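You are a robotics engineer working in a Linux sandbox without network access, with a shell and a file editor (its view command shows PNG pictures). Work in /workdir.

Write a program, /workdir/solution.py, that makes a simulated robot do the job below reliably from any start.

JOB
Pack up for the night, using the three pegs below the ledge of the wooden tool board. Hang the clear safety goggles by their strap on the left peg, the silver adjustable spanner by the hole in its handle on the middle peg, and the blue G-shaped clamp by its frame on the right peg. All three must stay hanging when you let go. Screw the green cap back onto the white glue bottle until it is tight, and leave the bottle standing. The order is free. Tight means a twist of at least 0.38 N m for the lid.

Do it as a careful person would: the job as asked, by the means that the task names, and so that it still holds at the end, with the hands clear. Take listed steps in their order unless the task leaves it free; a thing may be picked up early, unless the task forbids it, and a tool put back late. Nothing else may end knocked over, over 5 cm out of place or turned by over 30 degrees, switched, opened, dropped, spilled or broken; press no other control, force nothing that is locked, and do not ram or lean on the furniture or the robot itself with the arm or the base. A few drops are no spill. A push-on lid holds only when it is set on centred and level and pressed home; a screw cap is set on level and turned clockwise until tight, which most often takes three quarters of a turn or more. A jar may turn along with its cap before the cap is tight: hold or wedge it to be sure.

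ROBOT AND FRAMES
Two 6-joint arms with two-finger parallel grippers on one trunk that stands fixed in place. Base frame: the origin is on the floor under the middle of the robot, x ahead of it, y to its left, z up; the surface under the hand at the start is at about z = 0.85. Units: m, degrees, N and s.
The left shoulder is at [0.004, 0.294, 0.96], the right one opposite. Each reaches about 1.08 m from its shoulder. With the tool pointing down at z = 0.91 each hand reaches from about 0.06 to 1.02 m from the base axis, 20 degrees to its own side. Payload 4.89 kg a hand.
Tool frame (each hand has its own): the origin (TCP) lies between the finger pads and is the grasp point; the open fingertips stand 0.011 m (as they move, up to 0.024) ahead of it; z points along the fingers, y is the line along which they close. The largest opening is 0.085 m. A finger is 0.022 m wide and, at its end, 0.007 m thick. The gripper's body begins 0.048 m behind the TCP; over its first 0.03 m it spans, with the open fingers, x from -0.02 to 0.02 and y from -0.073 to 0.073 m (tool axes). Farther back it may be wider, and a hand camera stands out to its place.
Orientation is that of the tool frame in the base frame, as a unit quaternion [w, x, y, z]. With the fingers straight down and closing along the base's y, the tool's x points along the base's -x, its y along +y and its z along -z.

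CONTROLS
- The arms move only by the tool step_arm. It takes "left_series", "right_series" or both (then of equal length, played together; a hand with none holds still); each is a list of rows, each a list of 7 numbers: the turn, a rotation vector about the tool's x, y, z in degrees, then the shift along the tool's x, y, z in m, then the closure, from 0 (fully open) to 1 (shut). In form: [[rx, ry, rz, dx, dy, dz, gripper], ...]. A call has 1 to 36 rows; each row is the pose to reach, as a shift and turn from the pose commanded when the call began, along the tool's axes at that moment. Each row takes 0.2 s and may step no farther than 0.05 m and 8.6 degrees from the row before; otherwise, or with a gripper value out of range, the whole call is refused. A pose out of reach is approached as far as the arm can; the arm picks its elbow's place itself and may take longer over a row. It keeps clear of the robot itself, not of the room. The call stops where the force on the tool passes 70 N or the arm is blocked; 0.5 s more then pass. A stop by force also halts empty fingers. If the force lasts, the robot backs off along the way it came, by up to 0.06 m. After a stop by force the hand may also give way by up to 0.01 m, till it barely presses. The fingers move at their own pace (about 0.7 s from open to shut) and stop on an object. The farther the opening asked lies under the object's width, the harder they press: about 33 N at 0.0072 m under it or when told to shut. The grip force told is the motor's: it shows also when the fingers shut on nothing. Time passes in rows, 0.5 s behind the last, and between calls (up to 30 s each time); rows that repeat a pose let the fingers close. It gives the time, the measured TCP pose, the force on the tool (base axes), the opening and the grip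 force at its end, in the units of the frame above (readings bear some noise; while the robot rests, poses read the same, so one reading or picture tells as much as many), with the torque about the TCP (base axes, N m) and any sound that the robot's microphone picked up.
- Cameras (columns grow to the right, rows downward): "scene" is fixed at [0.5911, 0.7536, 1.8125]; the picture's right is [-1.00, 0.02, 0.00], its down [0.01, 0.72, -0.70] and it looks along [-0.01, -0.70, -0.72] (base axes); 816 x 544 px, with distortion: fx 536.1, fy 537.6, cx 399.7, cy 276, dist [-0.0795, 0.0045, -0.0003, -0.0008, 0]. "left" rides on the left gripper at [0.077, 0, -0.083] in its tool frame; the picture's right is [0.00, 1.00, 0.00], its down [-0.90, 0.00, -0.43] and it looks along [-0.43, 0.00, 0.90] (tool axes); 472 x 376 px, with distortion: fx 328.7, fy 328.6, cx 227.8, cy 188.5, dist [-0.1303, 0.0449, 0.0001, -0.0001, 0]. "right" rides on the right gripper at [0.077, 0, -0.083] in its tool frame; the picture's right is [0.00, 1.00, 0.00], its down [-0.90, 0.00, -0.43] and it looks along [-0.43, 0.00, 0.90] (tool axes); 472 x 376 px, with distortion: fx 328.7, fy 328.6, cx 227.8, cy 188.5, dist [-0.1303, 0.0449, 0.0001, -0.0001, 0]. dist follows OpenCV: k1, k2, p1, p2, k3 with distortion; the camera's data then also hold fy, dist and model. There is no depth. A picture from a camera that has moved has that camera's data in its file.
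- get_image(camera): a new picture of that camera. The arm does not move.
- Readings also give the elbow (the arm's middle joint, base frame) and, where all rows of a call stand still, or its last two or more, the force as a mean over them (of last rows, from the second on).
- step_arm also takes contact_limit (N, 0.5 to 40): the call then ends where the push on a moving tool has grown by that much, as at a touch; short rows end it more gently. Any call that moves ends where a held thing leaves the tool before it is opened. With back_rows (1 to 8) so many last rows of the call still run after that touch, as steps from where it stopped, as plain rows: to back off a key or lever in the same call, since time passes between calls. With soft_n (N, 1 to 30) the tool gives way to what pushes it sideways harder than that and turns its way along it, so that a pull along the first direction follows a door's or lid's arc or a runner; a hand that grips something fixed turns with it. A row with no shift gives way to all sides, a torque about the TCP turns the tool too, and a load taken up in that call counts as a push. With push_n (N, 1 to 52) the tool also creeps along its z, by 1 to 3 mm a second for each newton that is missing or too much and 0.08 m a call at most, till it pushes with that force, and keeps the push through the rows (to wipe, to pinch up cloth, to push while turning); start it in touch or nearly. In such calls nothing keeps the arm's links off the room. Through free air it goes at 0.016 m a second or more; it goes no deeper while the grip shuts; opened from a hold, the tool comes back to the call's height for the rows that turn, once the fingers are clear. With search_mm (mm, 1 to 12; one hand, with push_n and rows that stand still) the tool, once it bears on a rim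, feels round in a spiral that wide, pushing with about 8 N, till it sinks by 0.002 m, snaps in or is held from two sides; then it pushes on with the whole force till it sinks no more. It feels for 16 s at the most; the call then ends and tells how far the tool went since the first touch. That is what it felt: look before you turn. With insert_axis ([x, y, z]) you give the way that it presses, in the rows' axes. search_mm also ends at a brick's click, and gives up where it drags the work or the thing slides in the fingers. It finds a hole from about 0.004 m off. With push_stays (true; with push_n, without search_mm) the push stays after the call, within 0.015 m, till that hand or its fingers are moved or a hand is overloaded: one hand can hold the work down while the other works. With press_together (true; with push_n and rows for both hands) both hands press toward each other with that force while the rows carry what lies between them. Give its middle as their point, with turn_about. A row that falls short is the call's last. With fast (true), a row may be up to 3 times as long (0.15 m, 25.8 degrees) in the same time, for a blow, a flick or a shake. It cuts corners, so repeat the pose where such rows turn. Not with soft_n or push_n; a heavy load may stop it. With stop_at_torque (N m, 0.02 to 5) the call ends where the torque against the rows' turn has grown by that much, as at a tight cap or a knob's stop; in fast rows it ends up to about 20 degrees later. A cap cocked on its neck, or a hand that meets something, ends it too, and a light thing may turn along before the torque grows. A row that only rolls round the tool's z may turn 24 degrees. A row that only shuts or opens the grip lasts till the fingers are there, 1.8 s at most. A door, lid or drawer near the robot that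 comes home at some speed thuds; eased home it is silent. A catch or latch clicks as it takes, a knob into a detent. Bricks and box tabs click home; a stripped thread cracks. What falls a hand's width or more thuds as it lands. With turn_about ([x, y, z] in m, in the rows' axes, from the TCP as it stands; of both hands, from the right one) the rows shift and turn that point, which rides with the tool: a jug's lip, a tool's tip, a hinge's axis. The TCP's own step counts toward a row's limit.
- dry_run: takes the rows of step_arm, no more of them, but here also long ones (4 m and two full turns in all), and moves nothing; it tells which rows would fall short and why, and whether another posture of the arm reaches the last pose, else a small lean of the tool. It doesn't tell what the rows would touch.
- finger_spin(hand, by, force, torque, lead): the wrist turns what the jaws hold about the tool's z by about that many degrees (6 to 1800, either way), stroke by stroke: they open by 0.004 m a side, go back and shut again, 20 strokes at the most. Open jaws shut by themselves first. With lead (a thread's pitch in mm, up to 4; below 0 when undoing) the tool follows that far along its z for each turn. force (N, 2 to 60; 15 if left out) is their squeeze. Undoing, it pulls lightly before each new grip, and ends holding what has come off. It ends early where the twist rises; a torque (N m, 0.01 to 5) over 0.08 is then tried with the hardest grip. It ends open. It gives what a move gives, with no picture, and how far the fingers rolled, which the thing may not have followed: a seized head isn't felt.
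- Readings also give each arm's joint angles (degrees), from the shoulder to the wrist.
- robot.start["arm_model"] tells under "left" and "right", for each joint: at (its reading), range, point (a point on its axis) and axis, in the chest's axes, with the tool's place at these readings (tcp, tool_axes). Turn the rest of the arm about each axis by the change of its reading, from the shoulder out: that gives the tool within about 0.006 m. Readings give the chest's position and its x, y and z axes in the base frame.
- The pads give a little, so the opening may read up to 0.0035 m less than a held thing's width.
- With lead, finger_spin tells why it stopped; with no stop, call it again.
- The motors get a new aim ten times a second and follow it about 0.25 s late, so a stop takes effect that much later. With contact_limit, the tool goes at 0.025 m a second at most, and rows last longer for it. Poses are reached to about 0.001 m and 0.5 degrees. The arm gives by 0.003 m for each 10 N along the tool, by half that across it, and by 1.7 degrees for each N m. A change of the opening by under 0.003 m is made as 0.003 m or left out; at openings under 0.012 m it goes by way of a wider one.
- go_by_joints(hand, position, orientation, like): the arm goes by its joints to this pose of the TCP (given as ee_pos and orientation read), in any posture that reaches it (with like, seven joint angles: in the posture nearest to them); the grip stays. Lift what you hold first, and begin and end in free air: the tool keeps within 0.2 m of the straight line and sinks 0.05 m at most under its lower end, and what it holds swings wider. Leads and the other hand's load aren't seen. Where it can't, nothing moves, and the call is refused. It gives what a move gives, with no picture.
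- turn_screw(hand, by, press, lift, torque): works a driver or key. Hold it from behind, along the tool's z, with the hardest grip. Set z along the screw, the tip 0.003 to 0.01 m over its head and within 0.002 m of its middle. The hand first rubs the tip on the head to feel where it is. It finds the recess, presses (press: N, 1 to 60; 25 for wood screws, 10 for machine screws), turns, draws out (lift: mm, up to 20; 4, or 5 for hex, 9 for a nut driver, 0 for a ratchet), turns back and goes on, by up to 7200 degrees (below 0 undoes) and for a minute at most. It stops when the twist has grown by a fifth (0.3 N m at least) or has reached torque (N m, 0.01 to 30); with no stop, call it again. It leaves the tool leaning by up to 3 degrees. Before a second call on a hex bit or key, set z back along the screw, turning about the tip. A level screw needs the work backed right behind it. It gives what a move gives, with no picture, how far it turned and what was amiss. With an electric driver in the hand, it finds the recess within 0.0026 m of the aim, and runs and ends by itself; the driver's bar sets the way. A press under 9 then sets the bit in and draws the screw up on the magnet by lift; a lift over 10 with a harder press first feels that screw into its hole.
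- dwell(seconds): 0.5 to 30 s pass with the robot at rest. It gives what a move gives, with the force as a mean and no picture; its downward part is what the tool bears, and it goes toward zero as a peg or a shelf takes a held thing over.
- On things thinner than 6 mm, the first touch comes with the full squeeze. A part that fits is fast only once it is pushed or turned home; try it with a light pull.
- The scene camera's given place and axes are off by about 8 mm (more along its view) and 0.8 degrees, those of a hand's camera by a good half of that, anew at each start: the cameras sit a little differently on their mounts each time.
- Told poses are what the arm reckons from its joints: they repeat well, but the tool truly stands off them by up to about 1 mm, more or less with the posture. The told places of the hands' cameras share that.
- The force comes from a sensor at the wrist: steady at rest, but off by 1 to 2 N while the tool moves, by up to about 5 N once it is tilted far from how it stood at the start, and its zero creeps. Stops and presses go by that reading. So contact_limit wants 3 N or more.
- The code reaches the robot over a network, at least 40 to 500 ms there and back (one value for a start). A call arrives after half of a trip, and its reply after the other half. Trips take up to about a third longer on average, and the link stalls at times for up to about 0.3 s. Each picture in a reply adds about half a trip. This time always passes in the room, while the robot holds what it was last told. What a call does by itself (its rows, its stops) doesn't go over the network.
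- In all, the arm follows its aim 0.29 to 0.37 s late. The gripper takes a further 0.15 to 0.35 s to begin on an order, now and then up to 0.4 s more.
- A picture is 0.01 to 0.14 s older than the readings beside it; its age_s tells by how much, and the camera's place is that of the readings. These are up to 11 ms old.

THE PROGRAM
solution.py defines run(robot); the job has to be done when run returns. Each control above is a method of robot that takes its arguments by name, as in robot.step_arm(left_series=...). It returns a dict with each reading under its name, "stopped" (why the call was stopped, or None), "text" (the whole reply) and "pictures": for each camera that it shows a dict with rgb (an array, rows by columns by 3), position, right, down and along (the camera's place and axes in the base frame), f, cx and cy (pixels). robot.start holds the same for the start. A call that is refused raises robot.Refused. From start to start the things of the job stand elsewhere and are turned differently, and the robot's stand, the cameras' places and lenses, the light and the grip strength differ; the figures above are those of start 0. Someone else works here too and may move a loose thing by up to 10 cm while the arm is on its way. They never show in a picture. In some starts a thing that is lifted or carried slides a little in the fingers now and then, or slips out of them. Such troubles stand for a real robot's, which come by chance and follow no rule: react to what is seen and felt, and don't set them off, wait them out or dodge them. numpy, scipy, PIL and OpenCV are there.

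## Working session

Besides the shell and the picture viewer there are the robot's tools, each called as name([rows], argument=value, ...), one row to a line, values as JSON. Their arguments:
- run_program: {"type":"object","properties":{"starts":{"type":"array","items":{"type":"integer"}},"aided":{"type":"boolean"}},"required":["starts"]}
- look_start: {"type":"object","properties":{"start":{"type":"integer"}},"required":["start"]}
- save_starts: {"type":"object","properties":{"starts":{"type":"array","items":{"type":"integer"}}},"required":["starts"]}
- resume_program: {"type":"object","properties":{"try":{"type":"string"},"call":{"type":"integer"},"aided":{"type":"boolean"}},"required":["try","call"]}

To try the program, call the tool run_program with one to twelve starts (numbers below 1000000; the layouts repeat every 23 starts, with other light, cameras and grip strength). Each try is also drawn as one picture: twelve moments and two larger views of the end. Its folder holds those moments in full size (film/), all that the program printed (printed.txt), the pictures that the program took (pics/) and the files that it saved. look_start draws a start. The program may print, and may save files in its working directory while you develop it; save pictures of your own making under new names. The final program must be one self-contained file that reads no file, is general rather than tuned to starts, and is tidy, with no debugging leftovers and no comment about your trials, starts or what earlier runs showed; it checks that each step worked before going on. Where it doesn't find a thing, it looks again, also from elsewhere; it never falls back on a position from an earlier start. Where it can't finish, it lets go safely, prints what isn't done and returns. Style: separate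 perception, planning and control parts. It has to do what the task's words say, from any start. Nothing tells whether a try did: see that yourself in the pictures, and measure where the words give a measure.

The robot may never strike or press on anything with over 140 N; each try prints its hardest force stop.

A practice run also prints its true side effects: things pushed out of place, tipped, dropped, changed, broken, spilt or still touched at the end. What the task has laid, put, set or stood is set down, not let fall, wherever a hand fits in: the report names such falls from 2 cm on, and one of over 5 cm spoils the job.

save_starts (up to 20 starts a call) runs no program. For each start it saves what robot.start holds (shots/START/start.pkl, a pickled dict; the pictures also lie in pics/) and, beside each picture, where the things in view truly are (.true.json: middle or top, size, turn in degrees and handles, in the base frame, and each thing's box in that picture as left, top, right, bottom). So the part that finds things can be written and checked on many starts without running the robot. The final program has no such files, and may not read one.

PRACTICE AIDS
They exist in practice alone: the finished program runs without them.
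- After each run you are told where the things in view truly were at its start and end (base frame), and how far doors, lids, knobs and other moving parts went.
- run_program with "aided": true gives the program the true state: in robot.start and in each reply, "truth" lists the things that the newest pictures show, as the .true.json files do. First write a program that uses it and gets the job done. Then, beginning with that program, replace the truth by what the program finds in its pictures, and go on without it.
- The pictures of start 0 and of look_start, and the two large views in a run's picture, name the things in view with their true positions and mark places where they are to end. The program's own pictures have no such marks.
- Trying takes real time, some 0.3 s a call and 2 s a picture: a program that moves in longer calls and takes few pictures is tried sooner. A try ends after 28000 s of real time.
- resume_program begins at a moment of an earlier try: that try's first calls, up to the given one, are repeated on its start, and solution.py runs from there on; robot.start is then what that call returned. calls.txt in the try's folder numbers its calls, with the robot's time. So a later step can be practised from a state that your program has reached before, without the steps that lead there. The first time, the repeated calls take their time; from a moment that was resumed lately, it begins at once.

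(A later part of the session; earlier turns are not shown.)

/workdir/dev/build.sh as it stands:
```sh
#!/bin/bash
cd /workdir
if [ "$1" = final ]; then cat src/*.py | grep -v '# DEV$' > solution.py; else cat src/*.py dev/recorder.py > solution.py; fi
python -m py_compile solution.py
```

```bash
cd /workdir && cat src/80_job.py
```

```text
# ======================================================================================
# Control: the job
# ======================================================================================

BENCH_GUESS = 0.85
ATTEMPTS = 10
TIGHT, TWIST_AIMED_AT = 0.42, 0.52          # N m; tight is 0.38, and the reading has some noise
SHAPES = {shape.name: shape for shape in (BOTTLE, CAP, GOGGLES, SPANNER, CLAMP)}
LEAST_MATCH = {"bottle": 0.8, "cap": 1.15, "goggles": 0.75, "spanner": 0.92, "clamp": 0.92}
LEAST_OUTLINE = 0.45        # the share of its outline that shows a thing to be in a place
LEAST_HANGING = 0.35        # likewise before the plain board
THREAD_DEPTH = 0.0095       # how far the cap goes over the neck before the thread bears it
LEAST_TURN = 150            # a cap that gets stiff sooner than this sits cocked


class Job:
    def __init__(self, robot):
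        self.robot = robot  # DEV
        self.refused = robot.Refused
        self.arms = [Arm(robot, hand) for hand in HANDS]
        self.left, self.right = self.arms
        # A step that is tried again is tried a little differently.
        self.view_offsets = itertools.cycle(0.025 * np.array([0 * X, Y, Z - Y, X, Z - X]))
        self.aim_offsets = itertools.cycle(0.0006 * np.array([0 * X, 0 * X, X, Y, -X, -Y]))
        self.room = None
        self.lost = {}          # where the things were last known to be that have gone missing
        self.cap_on = None      # the tool's pose on the cap, once that sits on the neck

    def other(self, arm):
        return self.right if arm is self.left else self.left

    def nearer_first(self, point):
        return self.arms if point[1] > 0 else self.arms[::-1]

    # ---- getting about ----------------------------------------------------------------

    def obstacles(self, arm, but=()):
        return np.r_[self.room.balls(but), self.other(arm).balls()]

    def travel_to_joints(self, arm, goal):
        if np.abs(arm.q - goal).max() > 1:
            arm.follow(plan_route(arm.kinematics, arm.q, goal, arm.carried(),
                                  self.obstacles(arm), self.room))

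    def travel(self, arm, T):
        goal = arm.kinematics.reach(T)
        if goal is None:
            raise Setback(f"a pose is out of the {arm.hand} arm's reach")
        self.travel_to_joints(arm, goal)
        arm.move(T)

    def withdraw(self, arm):
        """Bring the hand straight back from the board, or straight up from the bench."""
        ahead = self.room.before_pegs(arm.T[:3, 3])
        if ahead < STAND_OFF - 0.01 and arm.T[2, 2] > -0.7:
            arm.move(shifted(arm.T, (STAND_OFF - ahead) * self.room.pegs[1][:3, 2]), step=0.01)
        elif arm.T[2, 3] < self.room.bench_z + TRAVEL_HEIGHT - 0.03:
            arm.move(self.room.over(arm.T, TRAVEL_HEIGHT), step=0.02)

    def park(self, arm):
        self.withdraw(arm)
        self.travel_to_joints(arm, PARK)

    def engage(self, arm):
        """Give one arm the bench to itself."""
        self.park(self.other(arm))

    # ---- looking ----------------------------------------------------------------------

    def survey(self):
        """Calibrate both cameras, and find the bench, the pegs and the things."""
        board_views, bench_views, heights = [], [], []
        offset = next(self.view_offsets)
        self.right.follow(joint_path([self.right.q, PARK]))
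        for arm, side in zip(self.arms, (1, -1)):
            board, bench = survey_poses(side, BENCH_GUESS)
            views = []
            for T in board + bench:
                arm.follow(joint_path([arm.q, arm.kinematics.reach(shifted(T, offset))]))
                views.append(arm.look())
            arm.follow(joint_path([arm.q, PARK]))
            arm.mount, marks = calibrate(views[len(board):], BENCH_GUESS)
            for view in views:
                view.mount = arm.mount
            board_views += views[:len(board)]
            bench_views += views[len(board):]
            heights.extend(marks)
            self.robot.note("mount", arm.hand, arm.mount[:3, 3], np.median(marks), len(marks))  # DEV
        if len(heights) < 50:
            raise Setback("the top of the bench is not to be seen")
        self.room = Room(np.median(heights), find_pegs(board_views))
        self.robot.note("pegs", [p[:3, 3] for p in self.room.pegs])  # DEV
        for name in SHAPES:
            self.recognise(name, bench_views, (0.15, -0.65), (0.7, 0.55))

    def recognise(self, name, views, low, high):
        """Note where the views show a thing between two corners; tells whether they do."""
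        sighting = locate(views, SHAPES[name], self.room.bench_z, low, high)
        self.robot.note("found", name, sighting.score, sighting.shape.flipped, T=sighting.T)  # DEV
        if sighting.score > LEAST_MATCH[name]:
            self.room.things[name] = sighting
        return sighting.score > LEAST_MATCH[name]

    def view_from_above(self, arms, point, height):
        """A view down on a point, by the first of the arms that can get there."""
        for arm in arms:
            upright = arm.T[2, 2] < -0.9
            own = [np.degrees(np.arctan2(arm.T[1, 0], arm.T[0, 0]))] if upright else []
            for yaw in own + [180, 135, 225]:
                goal = arm.kinematics.reach(looking_down(point, height, yaw))
                if goal is not None:
                    self.engage(arm)
                    self.withdraw(arm)
                    self.travel_to_joints(arm, goal)
                    return arm.look()
        return None

    def look_for(self, name):
        """Find a thing anew: round where it was, and failing that all over the bench."""
        if name in self.room.things:
            self.lost[name] = self.room.things[name].middle
        around = self.lost.get(name)
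        areas = [] if around is None else [(around[:2] - 0.22, around[:2] + 0.22, [
            around[:2] + offset for offset in ((0.07, 0.06), (-0.07, 0.0), (0.03, -0.08))])]
        back = self.room.pegs[1][0, 3]
        for near, far in ((back - 0.78, back - 0.35), (back - 0.45, back + 0.05)):
            areas.append(((near, -0.7), (far, 0.65), [
                (near + depth, y) for y in (0.4, 0.15, -0.15, -0.4) for depth in (0.12, 0.27)]))
        for low, high, spots in areas:
            offset = next(self.view_offsets)
            views = [self.view_from_above(self.nearer_first(spot if len(spots) > 3 else around),
                                          np.r_[spot, self.room.bench_z] + offset, 0.44)
                     for spot in spots]
            if any(views) and self.recognise(name, [view for view in views if view], low, high):
                return
        self.room.things.pop(name, None)
        raise Setback(f"there is no sign of the {name}")

    def still_there(self, name, view):
        """Measure a thing afresh in a view; tells whether it is about where it was."""
        before = self.room.things[name]
        now = measure_on_bench([view], before)
        self.robot.note("still", name, now.score, np.linalg.norm(now.middle - before.middle), T=now.T)  # DEV
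        if now.score < LEAST_OUTLINE or np.linalg.norm(now.middle - before.middle) > 0.012:
            return False
        self.room.things[name] = now
        return True

    def check_bottle(self, arms):
        """Make sure where the bottle stands: it is tall, and easily knocked over."""
        for _ in range(3):
            if "bottle" in self.room.things:
                neck = apply(self.room.things["bottle"].T, [0, 0, NECK_HEIGHT])
                view = self.view_from_above(arms, neck, 0.21)
                if view and self.still_there("bottle", view):
                    return
            self.look_for("bottle")
        raise Setback("the bottle's neck is not to be seen")

    # ---- picking up and putting back --------------------------------------------------

    def choose_grasp(self, name, arms):
        """The arm for a thing, with the clearance and the grasp that plan_pick gives it."""
        sighting, plans = self.room.things[name], []
        for arm in arms:
            plan = plan_pick(arm.kinematics, arm.mount, sighting, self.room.balls([name]), self.room)
            if plan and (name == "cap" or plan_hang(arm.kinematics, self.room.pegs[HANDLING[name].peg],
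                                                    sighting.shape, plan[2]) is not None):
                plans.append((arm, *plan))
                if plan[0] > PICK_MARGIN and np.allclose(plan[1], plan[2]):
                    return plans[-1]
        if not plans:
            raise Setback(f"neither hand can get at the {name}")
        return max(plans, key=lambda plan: plan[1])

    def come_down_to(self, name, arms):
        """Bring the open fingers to just above a thing, wherever it is by now."""
        confirmed = False       # it was doubted once, and a new search found it in the same place
        for _ in range(ATTEMPTS):
            if name not in self.room.things:
                self.look_for(name)
            arm, margin, coming, grasp = self.choose_grasp(name, arms)
            bottle, hand = self.room.things.get("bottle"), self.room.things[name].T @ coming
            if bottle is None or apart(bottle.balls, placed(hand, hand_balls(OPEN))) < 0.12:
                self.check_bottle([arm, self.other(arm)])
                arm, margin, coming, grasp = self.choose_grasp(name, arms)
            self.engage(arm)
            self.robot.note("plan", name, arm.hand, margin, np.allclose(coming, grasp))  # DEV
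            T = self.room.things[name].T @ coming
            if margin < PICK_MARGIN and self.make_room(name, T, margin):
                continue
            arm.opening = HANDLING[name].opening
            self.travel(arm, self.room.over(T, TRAVEL_HEIGHT))
            for height in (0.11, 0.03, None):
                if not self.still_there(name, arm.look()) and not confirmed:
                    break
                if height is None:
                    return arm, coming, grasp
                arm.move(shifted(self.room.things[name].T @ coming, height * Z), step=0.02)
            doubted = self.room.things[name]
            self.withdraw(arm)
            self.look_for(name)
            confirmed = np.linalg.norm(self.room.things[name].middle - doubted.middle) < 0.006
        raise Setback(f"each look shows the {name} in another place")

    def make_room(self, name, T, margin):
        """Set the bottle aside if it is in the way of a grasp at T; tells whether it was."""
        turns = range(0, 91, 15) if SHAPES[name].round else [0]
        blocked = np.concatenate([placed(shifted(T @ pose(rot(Z, turn)), lift * Z),
                                         hand_balls(HANDLING[name].opening))
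                                  for turn in turns for lift in (0, 0.03, 0.06)])
        bottle = self.room.things["bottle"]
        if apart(blocked, bottle.balls) < PICK_MARGIN + 0.002:
            self.move_bottle(plan_bottle_place(self.room, blocked))
            return True
        if margin < 0:
            raise Setback(f"there is no room for the fingers round the {name}")
        return False

    def pick_up(self, name, arms):
        arm, coming, grasp = self.come_down_to(name, arms)
        sighting, how = self.room.things[name], HANDLING[name]
        T = sighting.T @ coming
        touched = arm.feel(shifted(T, 0.004 * Z), step=0.003) or arm.feel(shifted(T, -0.006 * Z))
        self.robot.note("touch", name, touched, arm.T[:3, 3] - T[:3, 3])  # DEV
        if not touched or arm.T[2, 3] > T[2, 3] + 0.006:
            self.room.barred.append(T)
            raise Setback(f"the fingers did not come down on the bench round the {name}")
        # The fingertips reach further as they shut; they are to end up just clear of the bench.
        rise = fingertips(np.mean(how.widths)) - fingertips(how.opening) + how.ground_gap
        T = shifted(T, (arm.T[2, 3] + rise - T[2, 3]) * Z)
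        arm.move(T)
        if sighting.shape.round:
            # Shutting twice, a quarter turn apart, puts the cap on the tool's axis.
            arm.grip(2 * CAP_RADIUS - 0.001)
            arm.grip(how.opening)
            arm.move(T @ QUARTER_TURN)
            grasp = grasp @ QUARTER_TURN
        grasp = shifted(grasp, rise * Z)
        arm.take(Load(sighting.shape, grasp, arm.T @ inverse(grasp)))
        self.robot.note("took", name, arm.gap, self.robot.last[arm.hand + "_grip_force"])  # DEV
        del self.room.things[name]
        arm.move(shifted(arm.T, 0.03 * Z), step=0.008)
        arm.move(self.room.over(arm.T, CARRY_HEIGHT), step=0.025)
        return arm

    def put_back(self, arm):
        """Set the load down where it was taken from."""
        load, name = arm.load, arm.load.shape.name
        self.withdraw(arm)
        T = load.source @ load.grasp
        self.travel(arm, self.room.over(T, CARRY_HEIGHT))
        arm.move(shifted(T, 0.05 * Z))
        arm.feel(shifted(T, -0.004 * Z), step=0.002)
        arm.release(HANDLING[name].opening)
        self.room.things[name] = Sighting(load.shape, load.source)
        self.withdraw(arm)

    # ---- hanging ----------------------------------------------------------------------

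    def check_load(self, arm):
        """See how the load lies in the fingers by now; returns the view."""
        view = arm.look()
        grasp, share = measure_in_hand(view, arm.load.shape, arm.load.grasp)
        D = inverse(arm.load.grasp) @ grasp  # DEV
        self.robot.note("inhand", arm.load.shape.name, share, D[:3, 3], np.degrees(rotvec(D[:3, :3])), arm.gap, T=view.tool @ inverse(grasp))  # DEV
        if share < LEAST_OUTLINE:
            self.put_back(arm)
            raise Setback("the load does not lie in the fingers as it should")
        arm.load.grasp = grasp
        return view

    def plan_for_load(self, arm):
        load = arm.load
        peg = self.room.pegs[HANDLING[load.shape.name].peg]
        hung = plan_hang(arm.kinematics, peg, load.shape, load.grasp, arm.q[5])
        if hung is None:
            self.put_back(arm)
            raise Setback("the peg is out of reach with this grasp")
        return peg, hung

    def bring_to_peg(self, arm):
        """Carry the load to before its peg; returns the peg, and the pose to hang it in."""
        how = HANDLING[arm.load.shape.name]
        for _ in range(2):
            peg, hung = self.plan_for_load(arm)
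            away = shifted(hung, (how.depth + STAND_OFF) * peg[:3, 2]) @ arm.load.grasp
            self.robot.note("hang", arm.load.shape.name, arm.hand, np.degrees(rotvec((inverse(peg) @ hung)[:3, :3])), arm.kinematics.reach(hung @ arm.load.grasp))  # DEV
            self.travel(arm, shifted(away, 0.02 * peg[:3, 1]))
            before = arm.load.grasp
            self.check_load(arm)
            if gap_between(before, arm.load.grasp)[1] < 2:
                break
        return peg, hung

    def hang(self, name):
        """Hang a thing on its peg, and see that it stays."""
< truncated lines 300-317 >
...shifted(arm.T, 0.15 * peg[:3, 2] - 0.01 * Z))
        self.check_hanging(arm, shape, hung, peg)

    def pass_over_peg(self, arm, peg, hung):
        """Pass a wide opening over the peg."""
        shape, grasp = arm.load.shape, arm.load.grasp
        T = hung @ pose(p=-entry_point(shape)) @ grasp
        arm.move(shifted(T, (HANDLING[shape.name].depth + 0.03) * peg[:3, 2]), step=0.02)
        self.check_load(arm)
        T = hung @ pose(p=-entry_point(shape)) @ arm.load.grasp
        arm.move(shifted(T, (HANDLING[shape.name].depth + 0.02) * peg[:3, 2]), step=0.01)
        if arm.feel(T, step=0.002) and gap_between(arm.T, T)[0] > 0.01:
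            raise Setback(f"the {shape.name} met something on the way onto the peg")
        arm.move(shifted(arm.T, hung[:3, :3] @ (entry_point(shape) * [0.6, 1, 1])), step=0.004)

    def thread_spanner(self, arm, peg, hung):
        """Thread the spanner's hole, which is hardly wider than the peg; returns its pose there."""
        depth, out = HANDLING["spanner"].depth, peg[:3, 2]
        views = []
        for side in (1, -1):
            beside = shifted(hung, (depth + 0.03) * out + 0.028 * side * peg[:3, 1])
            arm.move(beside @ arm.load.grasp)
            views.append(self.check_load(arm))
        tip = measure_peg(views, peg) @ pose(p=next(self.aim_offsets))
        self.robot.note("thread", tip[:3, 3] - peg[:3, 3])  # DEV
        grasp = arm.load.grasp
        on_tip = pose(hung[:3, :3], tip[:3, 3]) @ grasp
        start = shifted(on_tip, 0.011 * out)
        arm.move(start, step=0.012)
        before = arm.look()
        for _ in range(2):
            miss = apply(inverse(tip), (arm.T @ inverse(grasp))[:3, 3])[:2]
            self.robot.note("miss", miss)  # DEV
            if np.linalg.norm(miss) > 0.0005:
                arm.move(start)
        for deep, step in ((0.004, 0.001), (depth, 0.002)):
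            goal = shifted(on_tip, -deep * out)
            for _ in range(3):          # a mere graze of the peg stops the hand, too
                if not arm.feel(goal, force=5.0, step=step):
                    break
                self.robot.note("graze", gap_between(arm.T, goal)[0])  # DEV
            # A peg that misses the hole takes little force to swing the spanner in the fingers.
            swing = ring_shift(before, arm.look(), grasp)
            self.robot.note("went", deep - gap_between(arm.T, goal)[0], swing, apply(inverse(tip), (arm.T @ inverse(grasp))[:3, 3]))  # DEV
            if swing > 0.0008 or gap_between(arm.T, goal)[0] > 0.003 + 0.2 * deep:
                arm.move(start, step=0.003)
                raise Setback("the spanner's hole did not go onto the peg")
        return arm.T @ inverse(grasp)

    def lower_onto_peg(self, arm, peg, hung):
        """Lower the load till the peg bears it; returns its pose there."""
        start = arm.T
        if not arm.feel(shifted(hung @ arm.load.grasp, -0.012 * peg[:3, 0]), force=3.0):
            arm.move(start, step=0.005)
            raise Setback(f"the peg did not take the {arm.load.shape.name}")
        self.robot.note("lowered", arm.load.shape.name, apply(inverse(peg), (arm.T @ inverse(arm.load.grasp))[:3, 3]))  # DEV
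        return arm.T @ inverse(arm.load.grasp)

    def check_hanging(self, arm, shape, hung, peg):
        how = HANDLING[shape.name]
        natural = pose(peg[:3, :3] @ rot(Y, -PEG_RISE) @ rot(Z, -how.roll if shape.flipped else how.roll),
                       hung[:3, 3])
        for sideways in (0, 0.04, -0.08):
            arm.move(shifted(arm.T, sideways * peg[:3, 1]))
            arm.wait(1.5)
            T, share = measure_hanging(arm.look(), shape, natural)
            self.robot.note("hanging", shape.name, share, apply(inverse(peg), T[:3, 3]), T=T)  # DEV
            if share > LEAST_HANGING and gap_between(T, hung)[0] < 0.025:
                return
        self.lost[shape.name] = peg[:3, 3] + 0.1 * peg[:3, 2]
        raise Setback(f"the {shape.name} did not stay on the peg")

    # ---- the bottle and its cap -------------------------------------------------------

    def grip_bottle(self, *places):
        """Take hold of the bottle with the left hand, while the right one watches it."""
        holder, watcher = self.left, self.right
        for _ in range(3):
            self.check_bottle([watcher])
            bottle = self.room.things["bottle"]
            before, hold = plan_bottle_hold(holder.kinematics, [bottle.T[:3, 3], *places],
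                                            self.obstacles(holder, ["bottle"]), self.room)
            self.robot.note("hold", holder.kinematics.reach(hold))  # DEV
            holder.opening = OPEN
            self.travel(holder, before)
            if not self.still_there("bottle", watcher.look()):
                continue
            hold = shifted(hold, self.room.things["bottle"].T[:3, 3] - bottle.T[:3, 3])
            bottle = self.room.things["bottle"]
            if holder.feel(hold, step=0.004) or not self.still_there("bottle", watcher.look()):
                holder.move(before, step=0.01)
                continue
            holder.grip(0.064)
            holder.take(Load(BOTTLE, inverse(bottle.T) @ holder.T, bottle.T), 0.05)
            self.robot.note("took", "bottle", holder.gap)  # DEV
            del self.room.things["bottle"]
            return
        raise Setback("each look shows the bottle in another place")

    def let_go_of_bottle(self):
        holder = self.left
        T = holder.T @ inverse(holder.load.grasp)
        self.room.things["bottle"] = Sighting(BOTTLE, pose(p=[*T[:2, 3], self.room.bench_z]))
        holder.release(OPEN)
        holder.move(shifted(holder.T, -0.085 * unit(holder.T[:3, 2] * [1, 1, 0])), step=0.008)
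        self.park(holder)

    def move_bottle(self, place):
        self.grip_bottle(place)
        holder = self.left
        there = shifted(holder.T, (place - holder.load.source[:3, 3]) * [1, 1, 0])
        self.robot.note("aside", there[:3, 3] - holder.T[:3, 3])  # DEV
        holder.move(shifted(holder.T, 0.006 * Z), shifted(there, 0.006 * Z), step=0.003)
        holder.feel(shifted(there, -0.004 * Z), force=3.0, step=0.0007)
        self.let_go_of_bottle()

    def find_neck(self, arm):
        """The middle of the held bottle's mouth. Seen from opposite sides, the camera's errors cancel."""
        bottle = Sighting(BOTTLE, self.left.load.source)
        above = bottle.T[:3, 3] + (NECK_HEIGHT + 0.075) * Z
        last = arm.kinematics.limits[5, 0] + 10
        q = arm.kinematics.reach(frame(-Z, -X, above))
        yaw = 180 + q[5] - last
        found = []
        for turn in (180, 0):
            self.travel(arm, frame(-Z, heading(yaw - turn), above))
            seen = measure_on_bench([arm.look()], bottle)
            self.robot.note("neck", seen.score, T=seen.T)  # DEV
            if seen.score < LEAST_OUTLINE:
                raise Setback("the bottle's neck is not to be seen")
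            found.append(apply(seen.T, [0, 0, NECK_HEIGHT]))
        return np.mean(found, 0)

    def seat_cap(self, arm, neck):
        """Set the cap down over the neck; tells whether it came to rest on the thread."""
        load = arm.load
        on_rim = frame(-Z, arm.T[:3, 0], neck + load.grasp[2, 3] * Z)
        arm.move(shifted(on_rim, 0.012 * Z), step=0.015)
        arm.move(shifted(on_rim, 0.011 * Z))
        if not arm.feel(shifted(on_rim, -0.022 * Z), force=5.0):
            return False
        self.robot.note("seat", arm.T[:3, 3] - on_rim[:3, 3])  # DEV
        seated = shifted(on_rim, -THREAD_DEPTH * Z)
        if gap_between(arm.T, seated)[0] > 0.0025:
            arm.play([arm.T] * 2, push_n=8, search_mm=6)
            self.robot.note("searched", arm.T[:3, 3] - on_rim[:3, 3])  # DEV
        if arm.T[2, 3] > seated[2, 3] + 0.003:
            return False
        if gap_between(arm.T, seated)[0] > 0.0025:
            # The cap had slid in the fingers: grip it anew, in line with the neck.
            arm.release(HANDLING["cap"].opening)
            self.cap_on = seated
            arm.move(seated, step=0.003)
            arm.take(load)
        return True

    def turn_cap(self, arm, degrees, step, **options):
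        """Turn the cap clockwise; returns how far it went, and whether the twist stopped it."""
        before = arm.q[5]
        count = int(np.ceil(abs(degrees) / step))
        stopped = arm.play([arm.T @ pose(rot(Z, degrees * (i + 1) / count)) for i in range(count)],
                           **options)
        return arm.q[5] - before, stopped is not None

    def wrist_room(self, arm):
        return arm.kinematics.limits[5, 1] - arm.q[5]

    def regrip_cap(self, arm, room):
        """Take a new grip that leaves the wrist room to turn; returns the twist read in between."""
        load = arm.load
        arm.release(0.042)
        self.turn_cap(arm, min(self.wrist_room(arm) - room, 0), 20)
        idle = arm.moment[2]
        arm.take(load)
        return idle

    def put_cap_on(self, arm):
        """Set the cap on the held bottle, and run it down the thread till it gets stiff."""
        if not arm.load:
            self.pick_up("cap", [arm])
        if not self.left.load:
            self.grip_bottle()
        if not self.seat_cap(arm, self.find_neck(arm)):
            self.take_cap_off(arm, 0)
            raise Setback("the cap would not go over the neck")
        self.cap_on = arm.T
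        turned, stiff = 0, False
        while not stiff and turned < 1200:
            if self.wrist_room(arm) < 30:
                self.regrip_cap(arm, 300)
            went, stiff = self.turn_cap(arm, min(self.wrist_room(arm) - 3, 160), 8,
                                        push_n=6, stop_at_torque=0.2)
            turned += went
            self.robot.note("turned", turned, stiff, arm.T[:3, 3] - self.cap_on[:3, 3])  # DEV
        if turned < LEAST_TURN or not stiff:
            self.take_cap_off(arm, turned if stiff else 0)
            raise Setback("the cap does not run down the thread")
        self.cap_on = arm.T

    def take_cap_off(self, arm, turned):
        """Turn the cap back, and set it down on the bench to be gripped level again."""
        self.turn_cap(arm, -turned - 5, 8)
        if arm.feel(shifted(arm.T, 0.025 * Z), force=8.0):
            raise Setback("the cap is stuck on the neck")
        self.cap_on = None
        self.withdraw(arm)
        self.let_go_of_bottle()
        self.put_back(arm)

    def take_cap_again(self, arm):
        """Grip the cap where it sits on the neck."""
        T, self.cap_on = self.cap_on, None
        T = frame(-Z, -X, T[:3, 3])
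        arm.opening = HANDLING["cap"].opening
        self.travel(arm, shifted(T, 0.07 * Z))
        arm.feel(T, step=0.003)
        self.lost["cap"] = T[:3, 3]
        arm.take(Load(CAP, grasps(CAP, arm.mount)[0], T))
        self.cap_on = T

    def tighten_cap(self, arm):
        """Turn the cap on in small steps, till the wrist feels that it is tight."""
        idle, twist = self.regrip_cap(arm, 65), 0
        for _ in range(20):
            self.turn_cap(arm, 3, 3)
            twist = max(twist, arm.moment[2] - idle)
            self.robot.note("twist", arm.moment[2] - idle)  # DEV
            if twist > TWIST_AIMED_AT:
                break
        self.turn_cap(arm, -1.5, 2)
        self.robot.note("eased", arm.moment[2] - idle)  # DEV
        if twist < TIGHT:
            raise Setback("the cap does not get tight")

    def close_bottle(self):
        """Screw the cap onto the bottle, which the other hand holds, till it is tight."""
        arm = self.right
        if self.cap_on is None:
            self.put_cap_on(arm)
        elif self.left.load:
            self.take_cap_again(arm)
        if arm.load:
            self.tighten_cap(arm)
            arm.release(HANDLING["cap"].opening)
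            self.withdraw(arm)
            self.let_go_of_bottle()
        self.check_closed(arm)

    def check_closed(self, arm):
        """See that the bottle stands, with the cap on it."""
        bottle = self.room.things["bottle"].T[:3, 3]
        cap = Sighting(CAP, pose(p=bottle + CLOSED_HEIGHT * Z - CAP_HEIGHT * Z))
        view = self.view_from_above([arm], cap.T[:3, 3], 0.21)
        self.robot.note("closed", view and measure_on_bench([view], cap).score)  # DEV
        if view and measure_on_bench([view], cap).score < LEAST_OUTLINE:
            self.cap_on = None
            raise Setback("the bottle does not stand with the cap on")

    # ---- the whole --------------------------------------------------------------------

    def recover(self):
        """After a setback: forget a load that is gone, and bring the hands into free air."""
        for arm in self.arms[::-1]:
            name = arm.load.shape.name if arm.load else None
            if arm.has_lost_load():
                self.lost[name] = (arm.T @ inverse(arm.load.grasp))[:3, 3]
                arm.load = None
            elif name == "bottle":
                if self.cap_on is None:
                    self.let_go_of_bottle()
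                continue
            elif name == "cap" and self.cap_on is not None:
                arm.load = None
            if not arm.load:
                arm.grip(max(arm.gap + 0.015, 0.04))
            self.withdraw(arm)

    def empty_hands(self):
        """Set down whatever is still held."""
        if self.left.load and self.left.load.shape is BOTTLE:
            self.let_go_of_bottle()
        for arm in self.arms:
            if arm.load:
                self.put_back(arm)

    def attempt(self, step, *arguments, tidy_up=None):
        """Try a step till it works; returns None then, or else what stands in its way."""
        for count in range(ATTEMPTS):
            try:
                if count and tidy_up:
                    tidy_up()
                return step(*arguments)
            except (Setback, self.refused, ValueError, cv2.error) as setback:
                reason = str(setback)
                self.robot.note("SETBACK", reason, loud=True)  # DEV
        return reason

    def carry_out(self):
        """Do the job; returns what is left undone, and why."""
        reason = self.attempt(self.survey)
        if reason:
            return [f"nothing is hung and the bottle is open: {reason}"]
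        steps = [(f"hanging the {name}", self.hang, name) for name in ("goggles", "spanner", "clamp")]
        undone = []
        for what, *step in steps + [("closing the bottle", self.close_bottle)]:
            reason = self.attempt(*step, tidy_up=self.recover)
            if reason:
                undone.append(f"{what}: {reason}")
                self.attempt(self.recover)
                self.attempt(self.empty_hands, tidy_up=self.recover)
        for arm in self.arms:
            self.attempt(self.park, arm)
        return undone


def run(robot):
    robot = Recorder(robot)  # DEV
    undone = Job(robot).carry_out()
    print("Not done: " + "; ".join(undone) if undone else "Done.")
```

```bash
cd /workdir && sed -n 296,320p src/80_job.py; cat src/70_arm.py; cat dev/summ.py; cat dev/fault.py; cat dev/faults.txt; cat dev/mkfault.py
```

```text
        return peg, hung

    def hang(self, name):
        """Hang a thing on its peg, and see that it stays."""
        how = HANDLING[name]
        arm = next((arm for arm in self.arms if arm.load), None)
        arm = arm or self.pick_up(name, self.nearer_first(self.room.pegs[how.peg][:3, 3]))
        shape = arm.load.shape
        peg, hung = self.bring_to_peg(arm)
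        try:
            if name == "spanner":
                hung = self.thread_spanner(arm, peg, hung)
            else:
                self.pass_over_peg(arm, peg, hung)
            hung = self.lower_onto_peg(arm, peg, hung)
        except Slip:
            # With the peg through it by then, the thing may hang all the same.
            if gap_between(arm.T @ inverse(arm.load.grasp), hung)[0] > 0.045:
                raise
        arm.release(how.opening + 0.01)
        arm.move(arm.T @ pose(p=[0, 0, -0.045]), step=0.006)
        arm.move(shifted(arm.T, 0.15 * peg[:3, 2] - 0.01 * Z))
        self.check_hanging(arm, shape, hung, peg)

    def pass_over_peg(self, arm, peg, hung):


# ======================================================================================
# Control: one arm
# ======================================================================================

@dataclass
class Load:
    """A thing in the fingers."""

    shape: Shape
    grasp: np.ndarray           # the tool's pose in the thing's frame
    source: np.ndarray          # the thing's pose where it was taken from


class Arm:
    """Moves one arm and its fingers, and reads its sensors."""

    def __init__(self, robot, hand):
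        self.robot, self.hand = robot, hand
        self.kinematics = Kinematics(robot.start, hand)
        self.mount = np.eye(4)
        self.bias = np.zeros(3)     # from the told pose to the one that the pictures are placed by
        self.opening = OPEN
        self.load = None
        self.read(robot.start)

    def read(self, reply):
        w, *xyz = reply[f"{self.hand}_orientation"]
        self.T = pose(Rotation.from_quat([*xyz, w]).as_matrix(),
                      reply[f"{self.hand}_ee_pos"] + self.bias)
        self.q = np.array(reply[f"{self.hand}_joint angles"])[Kinematics.MOVING]
        self.moment = np.array(reply[f"{self.hand}_moment"])
        self.gap = reply[f"{self.hand}_finger_gap"]

    def look(self):
        view = View(self.robot.get_image(camera=self.hand)["pictures"][self.hand], self.mount)
        self.bias = self.bias + view.tool[:3, 3] - self.T[:3, 3]
        self.T = view.tool
        self.robot.keep(view, self)  # DEV
        return view

    def wait(self, seconds=0.5):
        self.read(self.robot.dwell(seconds=seconds))

    def carried(self):
        """The room that the hand and its load take, in the tool's frame."""
        balls = hand_balls(self.gap)
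        return np.r_[balls, placed(inverse(self.load.grasp), self.load.shape.balls)] \
            if self.load else balls

    def balls(self):
        return np.concatenate(self.kinematics.balls(self.q, self.carried()))

    def has_lost_load(self):
        return self.load is not None and self.gap < self.opening + 0.0012

    def play(self, poses, **options):
        """Take the tool through the poses, one to a row. Returns why it stopped early, or None."""
        while poses:
            rows = []
            for T in poses[:36]:
                step = inverse(self.T) @ T
                turn = np.degrees(rotvec(step[:3, :3]))
                if np.linalg.norm(turn) > 165:
                    break
                rows.append([*turn.tolist(), *step[:3, 3].tolist(), float(1 - self.opening / OPEN)])
            poses = poses[len(rows):]
            reply = self.robot.step_arm(**{f"{self.hand}_series": rows}, **options)
            self.read(reply)
            if self.has_lost_load():
                raise Slip(f"the {self.load.shape.name} slipped out of the fingers")
            if reply["stopped"]:
                if not options:
                    raise Setback(f"the {self.hand} arm was {reply['stopped']}")
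                return reply["stopped"]
        return None

    def move(self, *stops, step=0.03):
        """Go in straight lines through the stops."""
        ends = [self.T, *stops]
        self.play([T for A, B in zip(ends, stops) for T in straight(A, B, step, 7.5)])

    def feel(self, goal, force=4.0, step=0.001):
        """Go slowly towards the goal; tells whether something was touched on the way."""
        return self.play(straight(self.T, goal, step, 2), contact_limit=force) is not None

    def follow(self, path):
        """Go along joint angles that lie close together."""
        poses, rows = [self.kinematics.forward(q) for q in path], [self.T]
        for here, further in zip(poses, poses[1:]):
            if len(straight(rows[-1], further, 0.04, 7.5)) > 1:
                rows.append(here)
        self.play([T for A, B in zip(rows, rows[1:] + poses[-1:]) for T in straight(A, B, 0.045, 8)])
        if np.abs(self.q - path[-1]).max() > 15:
            raise Setback(f"the {self.hand} arm did not get where it was sent")

    def grip(self, opening):
        self.opening = float(np.clip(opening, 0, OPEN))
        self.play([self.T])

    def take(self, load, opening=0.0):
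        self.grip(opening)
        least, most = HANDLING[load.shape.name].widths
        if not least < self.gap < most:
            raise Setback(f"the fingers missed the {load.shape.name}")
        self.load = load

    def release(self, opening):
        """Ease the fingers off the load, then open them wide."""
        self.load = None
        self.grip(self.gap + 0.008)
        self.grip(opening)
import sys,glob,re,numpy as np
def nums(s): return [float(x) for x in re.findall(r'-?\d+\.?\d*(?:e-?\d+)?',s)]
for d in sorted(glob.glob(f'/workdir/runs/{sys.argv[1]}*')):
    out=[];st={};tw=[];tu=0
    for l in open(d+'/log.txt'):
        w=l.split();k=w[3];rest=' '.join(w[4:]);n=nums(rest)
        if k=='still':
            if n[0]<0.7: out.append(f'[{w[2]} still {w[4][:2]} {n[0]:.2f}]')
        elif k=='inhand':
            if n[0]<0.85 or max(map(abs,n[1:4]))>0.003 or max(map(abs,n[4:7]))>3: out.append(f'[{w[2]} inh {w[4][:2]} {n[0]:.2f} {n[1]*1e3:.0f},{n[2]*1e3:.0f},{n[3]*1e3:.0f} r{n[5]:.0f},{n[6]:.0f}]')
        elif k=='took': out.append(f'{w[4][:2]}{n[0]*1e3:.1f}')
        elif k=='went': out.append(f'went{n[0]*1e3:.0f}/{n[1]*1e3:.1f}')
        elif k=='graze': out.append('gz')
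        elif k=='lowered': out.append(f'low({n[0]*1e3:.0f},{n[1]*1e3:.0f},{n[2]*1e3:.0f})')
        elif k=='hanging': out.append(f'H{n[0]:.2f}/{n[3]*1e3:.0f} |')
        elif k=='seat': out.append(f'seat{n[2]*1e3:.0f}')
        elif k=='searched': out.append(f'srch({n[0]*1e3:.0f},{n[1]*1e3:.0f},{n[2]*1e3:.0f})')
        elif k=='turned': tu=n[0]
        elif k=='twist': tw.append(n[0])
        elif k=='aside': out.append(f'aside{np.hypot(n[0],n[1])*1e3:.0f}')
        elif k in('SETBACK','sound'): out.append(f'<<{w[0]} {w[2]} {rest[:50]}>>')
    print(d.split('_')[-1],' '.join(out),f'turn{tu:.0f}',f'tw{len(tw)}:{max(tw+[0]):.2f}')


# fault injection (development only)
FAULTS = __FAULTS__
_run = run
def run(robot):
    key = round(float(robot.start["pictures"]["scene"]["position"][2]), 4), round(float(robot.start["pictures"]["scene"]["f"]), 1)
    only, faults = FAULTS[key]; faults = list(faults); print(only, faults)
    hang, close, take, move, turn = Job.hang, Job.close_bottle, Arm.take, Arm.move, Job.turn_cap
    Job.hang = lambda s, name: hang(s, name) if name in only else None
    Job.close_bottle = lambda s: close(s) if "cap" in only else None
    def nxt(kind, name):
        for f in faults:
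            if f[0] == kind and f[1] == name: faults.remove(f); return f
    def take2(s, load, opening=0.0):
        f = s.T[2, 3] < 0.9 and nxt("grip", load.shape.name)
        if f: s.move(s.T @ pose(p=[0, 0, 0.018]) @ pose(rot(Y, f[4]), [f[2], 0, -f[3]]) @ pose(p=[0, 0, -0.018]))
        take(s, load, opening)
    def move2(s, *stops, step=0.03):
        f = s.load and step == 0.025 and nxt("drop", s.load.shape.name)
        if f:
            move(s, shifted(s.T, (f[2] - 0.03) * Z), step=step)
            if len(f) > 3: move(s, shifted(s.T, np.array(f[3])) @ pose(rot(Y, f[4])))
            load, s.load = s.load, None; s.grip(s.gap + 0.006); s.robot.dwell(seconds=1.0); s.load = load; s.grip(0)
        move(s, *stops, step=step)
    def turn2(s, arm, degrees, step, **o):
        r = turn(s, arm, degrees, step, **o)
        if o and nxt("turn", "cap"): raise Setback("injected")
        return r
    Arm.take, Arm.move, Job.turn_cap = take2, move2, turn2
    init = Job.__init__
    def init2(s, r):
        init(s, r); s.aim_offsets = itertools.chain([np.array(f[2]) for f in faults if f[0] == "aim"], s.aim_offsets)
    Job.__init__ = init2
    _run(robot)
{200:(["cap"],[("grip","cap",0.006,0,0)]),
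201:(["cap"],[("grip","cap",0,0.0015,7)]),
202:(["cap"],[("grip","cap",0.004,0.004,0)]),
203:(["cap"],[("grip","cap",-0.004,0.002,-9),("turn","cap")]),
204:(["spanner"],[("aim","",(0,0.002,0)),("aim","",(0.002,0,0)),("aim","",(-0.002,0,0))]),
205:(["goggles"],[("drop","goggles",0.3),("drop","goggles",0.3,(0.08,0,0),-30)]),
206:(["spanner"],[("drop","spanner",0.2),("drop","spanner",0.3)]),
207:(["clamp"],[("drop","clamp",0.15),("drop","clamp",0.3)]),
208:(["cap"],[("drop","cap",0.08),("drop","cap",0.25)]),
209:(["cap"],[("drop","cap",0.15)]),
}
import pickle,sys,os
F=eval(open('/workdir/dev/faults.txt').read());D={}
for s,f in F.items():
    p=pickle.load(open(f'/workdir/shots/{s}/start.pkl','rb'))['pictures']['scene'];D[round(float(p['position'][2]),4),round(float(p['f']),1)]=f
os.system('/workdir/dev/build.sh')
open('/workdir/solution.py','a').write(open('/workdir/dev/fault.py').read().replace('__FAULTS__',repr(D)))
print(list(F))
```

```bash
cd /workdir && cat src/60_planning.py
```

```text
# ======================================================================================
# Planning: the room, and ways through it
# ======================================================================================

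TRAVEL_HEIGHT = 0.27            # of the TCP over the bench: above all that stands on it
CARRY_HEIGHT = 0.34


@dataclass
class Room:
    """What is known of the surroundings."""

    bench_z: float
    pegs: list
    things: dict = field(default_factory=dict)          # the sightings of what is on the bench
    barred: list = field(default_factory=list)          # grasps that something was in the way of

    # The bench is cluttered towards the board: (distance before the pegs, height kept over it).
    CLUTTER = [(9.0, 0.0), (0.43, 0.03), (0.33, 0.075), (0.06, 9.0)]

    def before_pegs(self, points):
        peg = self.pegs[1]
        return (points - peg[:3, 3]) @ unit(peg[:3, 2] * [1, 1, 0])

    def clearance(self, balls):
        """How far the balls keep off the bench, its clutter and the board."""
        ahead, height = self.before_pegs(balls[:, :3]), balls[:, 2] - self.bench_z
        return min((np.hypot(np.maximum(ahead - front, 0), np.maximum(height - top, 0))
                    - balls[:, 3]).min() for front, top in self.CLUTTER)

    def balls(self, but=()):
        return np.concatenate([np.zeros((0, 4))] + [sighting.balls for name, sighting
                                                    in self.things.items() if name not in but])

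    def over(self, T, height):
        return shifted(T, (self.bench_z + height - T[2, 3]) * Z)


def clearance(kinematics, path, carried, obstacles, room=None):
    """How far an arm keeps off the obstacles, itself and (if given) the room along a path."""
    least = np.inf
    for q in path:
        upper, lower, tool = kinematics.balls(q, carried)
        moving = np.r_[lower, tool]
        least = min(least, apart(np.r_[upper, moving], obstacles), apart(tool, upper),
                    room.clearance(moving) if room else np.inf)
    return least


def joint_path(stops):
    """Joint angles in small steps from each stop to the next."""
    path = [stops[0]]
    for a, b in zip(stops, stops[1:]):
        path.extend(np.linspace(a, b, int(np.abs(b - a).max() / 1.5) + 2)[1:])
    return path


def plan_route(kinematics, start, goal, carried, obstacles, room):
    """Joint angles that lead clear of everything from start to goal."""
    def raised(q, by):
        higher = kinematics.solve(shifted(kinematics.forward(q), by * Z), q)
        return higher if kinematics.allows(higher) else q

    def free(path):
        return clearance(kinematics, path, carried, obstacles, room)

    wanted = min(0.04, 0.8 * free([start, goal]))
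    detours = [[], [raised(goal, 0.1)], [raised(start, 0.1)],
               [raised(start, 0.1), raised(goal, 0.1)], [raised(start, 0.2), raised(goal, 0.2)],
               [raised(start, 0.1), np.r_[PARK[:5], (start[5] + goal[5]) / 2], raised(goal, 0.1)]]
    paths = [joint_path([start, *detour, goal]) for detour in detours]
    margins = []
    for path in paths:
        margins.append(free(path[::2]))
        if margins[-1] >= wanted > 0:
            return path
    if max(margins) < 0.004:
        raise Setback("there is no free way for the arm")
    return paths[np.argmax(margins)]


def camera_pose(target, distance, along, up):
    """The tool's pose that has its camera look along a direction at the target."""
    along = unit(along)
    return frame(along, np.cross(along, up), target - distance * along) @ inverse(CAMERA_ON_TOOL)


def looking_down(point, height, yaw):
    """The pose of the upright tool that shows the point well above the fingers, from that height."""
    camera = CAMERA_ON_TOOL[:3, 3]
    return frame(-Z, heading(yaw),
                 point + (height + camera[2]) * Z + (0.27 * height - camera[0]) * heading(yaw))


def survey_poses(side, bench_z):
    """Where a hand (side: 1 left, -1 right) looks first: at the board, and at its half of the bench.

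    The views of the bench go round it, which is what tells how the camera sits on its mount.
    """
    board = []
    for x, y, z in ((0.55, 0.2, 1.25), (0.58, 0.02, 1.2), (0.66, 0.14, 1.28)):
        along = np.array([1.0 - x, 0, 1.22 - z])
        board.append(camera_pose(np.array([1.0, side * y, 1.22]), 1.0 - x, along, -Z))
    bench = []
    for x, y, yaw, tilt in ((0.42, 0.2, 290, 30), (0.42, 0.12, 250, 0), (0.46, 0.2, 180, 42),
                            (0.42, 0.3, 170, 5), (0.42, 0.25, 90, 20), (0.42, 0.2, 20, 5)):
        up = heading(side * yaw)
        along = -Z - np.tan(np.radians(tilt)) * up
        bench.append(camera_pose(np.array([x, side * y - 0.07, bench_z]), 0.445, along, up))
    return board, bench


# ======================================================================================
# Planning: grasps, and poses at the pegs
# ======================================================================================

@dataclass
class Handling:
    """How a thing is gripped and hung."""

    opening: float              # of the fingers round it
    widths: tuple               # least and most that they read when they hold it
    peg: int = 0
    depth: float = 0.0          # how far it goes onto the peg
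    entry: tuple = (0, 0, 0)    # the middle of its opening, where the peg goes through
    pitch: float = 0.0          # how it leans from square to the peg when it hangs
    roll: float = 0.0           # and how it is turned round the peg
    ground_gap: float = 0.0     # between the bench and the fingertips that grip it


HANDLING = {
    "goggles": Handling(0.034, (0.002, 0.009), 0, 0.034, (-0.022, 0, 0), pitch=-7),
    "spanner": Handling(0.04, (0.015, 0.026), 1, 0.03),
    "clamp": Handling(0.046, (0.018, 0.027), 2, 0.038, (-0.02, -0.006, 0), pitch=-3, roll=-4),
    "cap": Handling(0.05, (0.026, 0.033), ground_gap=0.0013),
    "bottle": Handling(OPEN, (0.053, 0.063)),
}


def grasps(shape, mount):
    """The upright tool's poses in a thing's frame, best first, with the fingertips on the bench."""
    def on_bench(x_axis, point):
        return frame(-Z, x_axis, [*point[:2], fingertips(HANDLING[shape.name].opening) - shape.height])

    if shape.name == "spanner":
        # The camera is to look almost straight through the hole.
        return [on_bench(X, [0.006 - (CAMERA_ON_TOOL @ mount)[0, 3], 0])]
    if shape.name == "clamp":
        y = -0.0275 if shape.flipped else 0.0275
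        return [on_bench(X, [x, y]) for x in (-0.06, -0.07, -0.048, -0.038)]
    if shape.name == "goggles":
        spots = [(angle, *strap_point(angle)) for angle in (43, -43, 55, -55, 33, -33)]
        return [on_bench(np.sign(angle) * np.cross(outward, Z), point)
                for angle, point, outward in spots]
    return [on_bench(heading(yaw), [0, 0]) for yaw in range(0, 360, 15)]


def plan_pick(kinematics, mount, sighting, obstacles, room):
    """The grasp that keeps best clear of the obstacles, and that clearance. None if out of reach.

    The grasp is given twice: as the hand comes, and as it is once the pads have squared the thing.
    """
    shape, best = sighting.shape, None
    carried = hand_balls(HANDLING[shape.name].opening)
    spare = (HANDLING[shape.name].opening - HANDLING[shape.name].widths[1]) / 2
    for askew, aside in ((0, 0), (8, 0), (-8, 0), (0, spare), (0, -spare)):
        for rank, grasp in enumerate(grasps(shape, mount)):
            coming = grasp @ pose(rot(Z, askew), aside * Y)
            T = sighting.T @ coming
            if any(np.less(gap_between(T, barred), (0.004, 12)).all() for barred in room.barred):
                continue
            stops = [room.over(T, TRAVEL_HEIGHT), T]
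            path = kinematics.follow(stops + [T @ QUARTER_TURN] if shape.round else stops)
            if path is None:
                continue
            margin = clearance(kinematics, path, carried, obstacles)
            worth = min(margin, 0.03) - (0.0002 if shape.round else 0.002) * rank
            if best is None or worth > best[0]:
                best = worth, margin, coming, grasp
        if best:
            return best[1:]
    return None


PICK_MARGIN = 0.008
QUARTER_TURN = pose(rot(Z, 90))
STAND_OFF = 0.15


def plan_hang(kinematics, peg, shape, grasp, wrist=None):
    """The pose in which to hang a thing: as it hangs by itself, or as near as the arm can.

    Given the wrist's present angle, poses that need a long turn of it count for less.
    """
    how, best = HANDLING[shape.name], (np.inf, None)
    natural = -how.roll if shape.flipped else how.roll
    options = itertools.product((0, 5, -5, 8, -8, 12, -12, 17, -17, 24, -24),
                                (0, 3, -3, 6, -6), (0, -3, -6))
    for askew, roll, yaw, pitch in sorted((abs(roll) + 3 * np.hypot(yaw, pitch), roll, yaw, pitch)
                                          for roll, yaw, pitch in options):
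        if askew >= best[0]:
            break
        hung = peg @ pose(rot(X, yaw) @ rot(Y, how.pitch + pitch) @ rot(Z, natural + roll),
                          [0, 0, -how.depth])
        near = shifted(hung, (how.depth + 0.03) * peg[:3, 2])
        stops = [hung, hung @ pose(p=-entry_point(shape)), shifted(near, 0.03 * peg[:3, 1]),
                 shifted(near, -0.03 * peg[:3, 1]), shifted(hung, (how.depth + STAND_OFF) * peg[:3, 2])]
        path = kinematics.follow([T @ grasp for T in stops], 0.1)
        if path:
            cost = askew + (0 if wrist is None else 0.04 * abs(path[0][5] - wrist))
            best = min(best, (cost, hung), key=lambda option: option[0])
    return best[1]


def entry_point(shape):
    return np.array(HANDLING[shape.name].entry) * [1, -1 if shape.flipped else 1, 1]


def plan_bottle_hold(kinematics, places, obstacles, room):
    """A hold from the side, camera underneath, that works with the bottle at each of the places.

    Returns the tool's poses at the first place: before the bottle, and round it.
    """
    best = None
    for yaw in range(0, 360, 10):
        z = heading(yaw) - np.tan(np.radians(25)) * Z
        holds = [frame(z, -Z, place + 0.088 * Z - 0.004 * unit(z)) for place in places]
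        before = shifted(holds[0], -0.085 * heading(yaw))
        path = kinematics.follow([before, *holds, shifted(holds[-1], -0.085 * heading(yaw))], 0.05)
        if path is None:
            continue
        margin = clearance(kinematics, path, hand_balls(OPEN), obstacles, room)
        wrist = kinematics.chain(path[0])[1][3:5].mean(0)
        # Best is a wrist that keeps high over the bench, on the side away from the other arm's base.
        worth = (min(margin, 0.015) + 0.1 * min(wrist[2] - room.bench_z, 0.2)
                 - 0.015 * (path[0][4] > 90) - 4e-5 * abs(path[0][2] - 90))
        if margin > 0.003 and (best is None or worth > best[0]):
            best = worth, before, holds[0]
    if best is None:
        raise Setback("there is no room to take hold of the bottle")
    return best[1:]


def plan_bottle_place(room, blocked):
    """The nearest free place for the bottle that is out of the way of the balls in blocked."""
    bottle, others = room.things["bottle"], room.balls(but=["bottle"])
    best = None
    for distance, yaw in itertools.product((0.02, 0.03, 0.045, 0.07, 0.1), range(0, 360, 15)):
        place = bottle.T[:3, 3] + distance * heading(yaw)
        way = np.linspace(bottle.T[:3, 3], place, 5)[2:]
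        balls = [placed(pose(p=point), BOTTLE.balls) for point in way]
        margin = min(apart(balls[-1], blocked) - PICK_MARGIN, *(apart(b, others) for b in balls))
        worth = min(margin, 0.015) - 0.1 * distance - (distance > 0.05) * 0.008
        if margin > 0.004 and 0.48 < room.before_pegs(place) < 0.675:
            if best is None or worth > best[0]:
                best = worth, place
    if best is None:
        raise Setback("there is no free place to set the bottle aside")
    return best[1]
```

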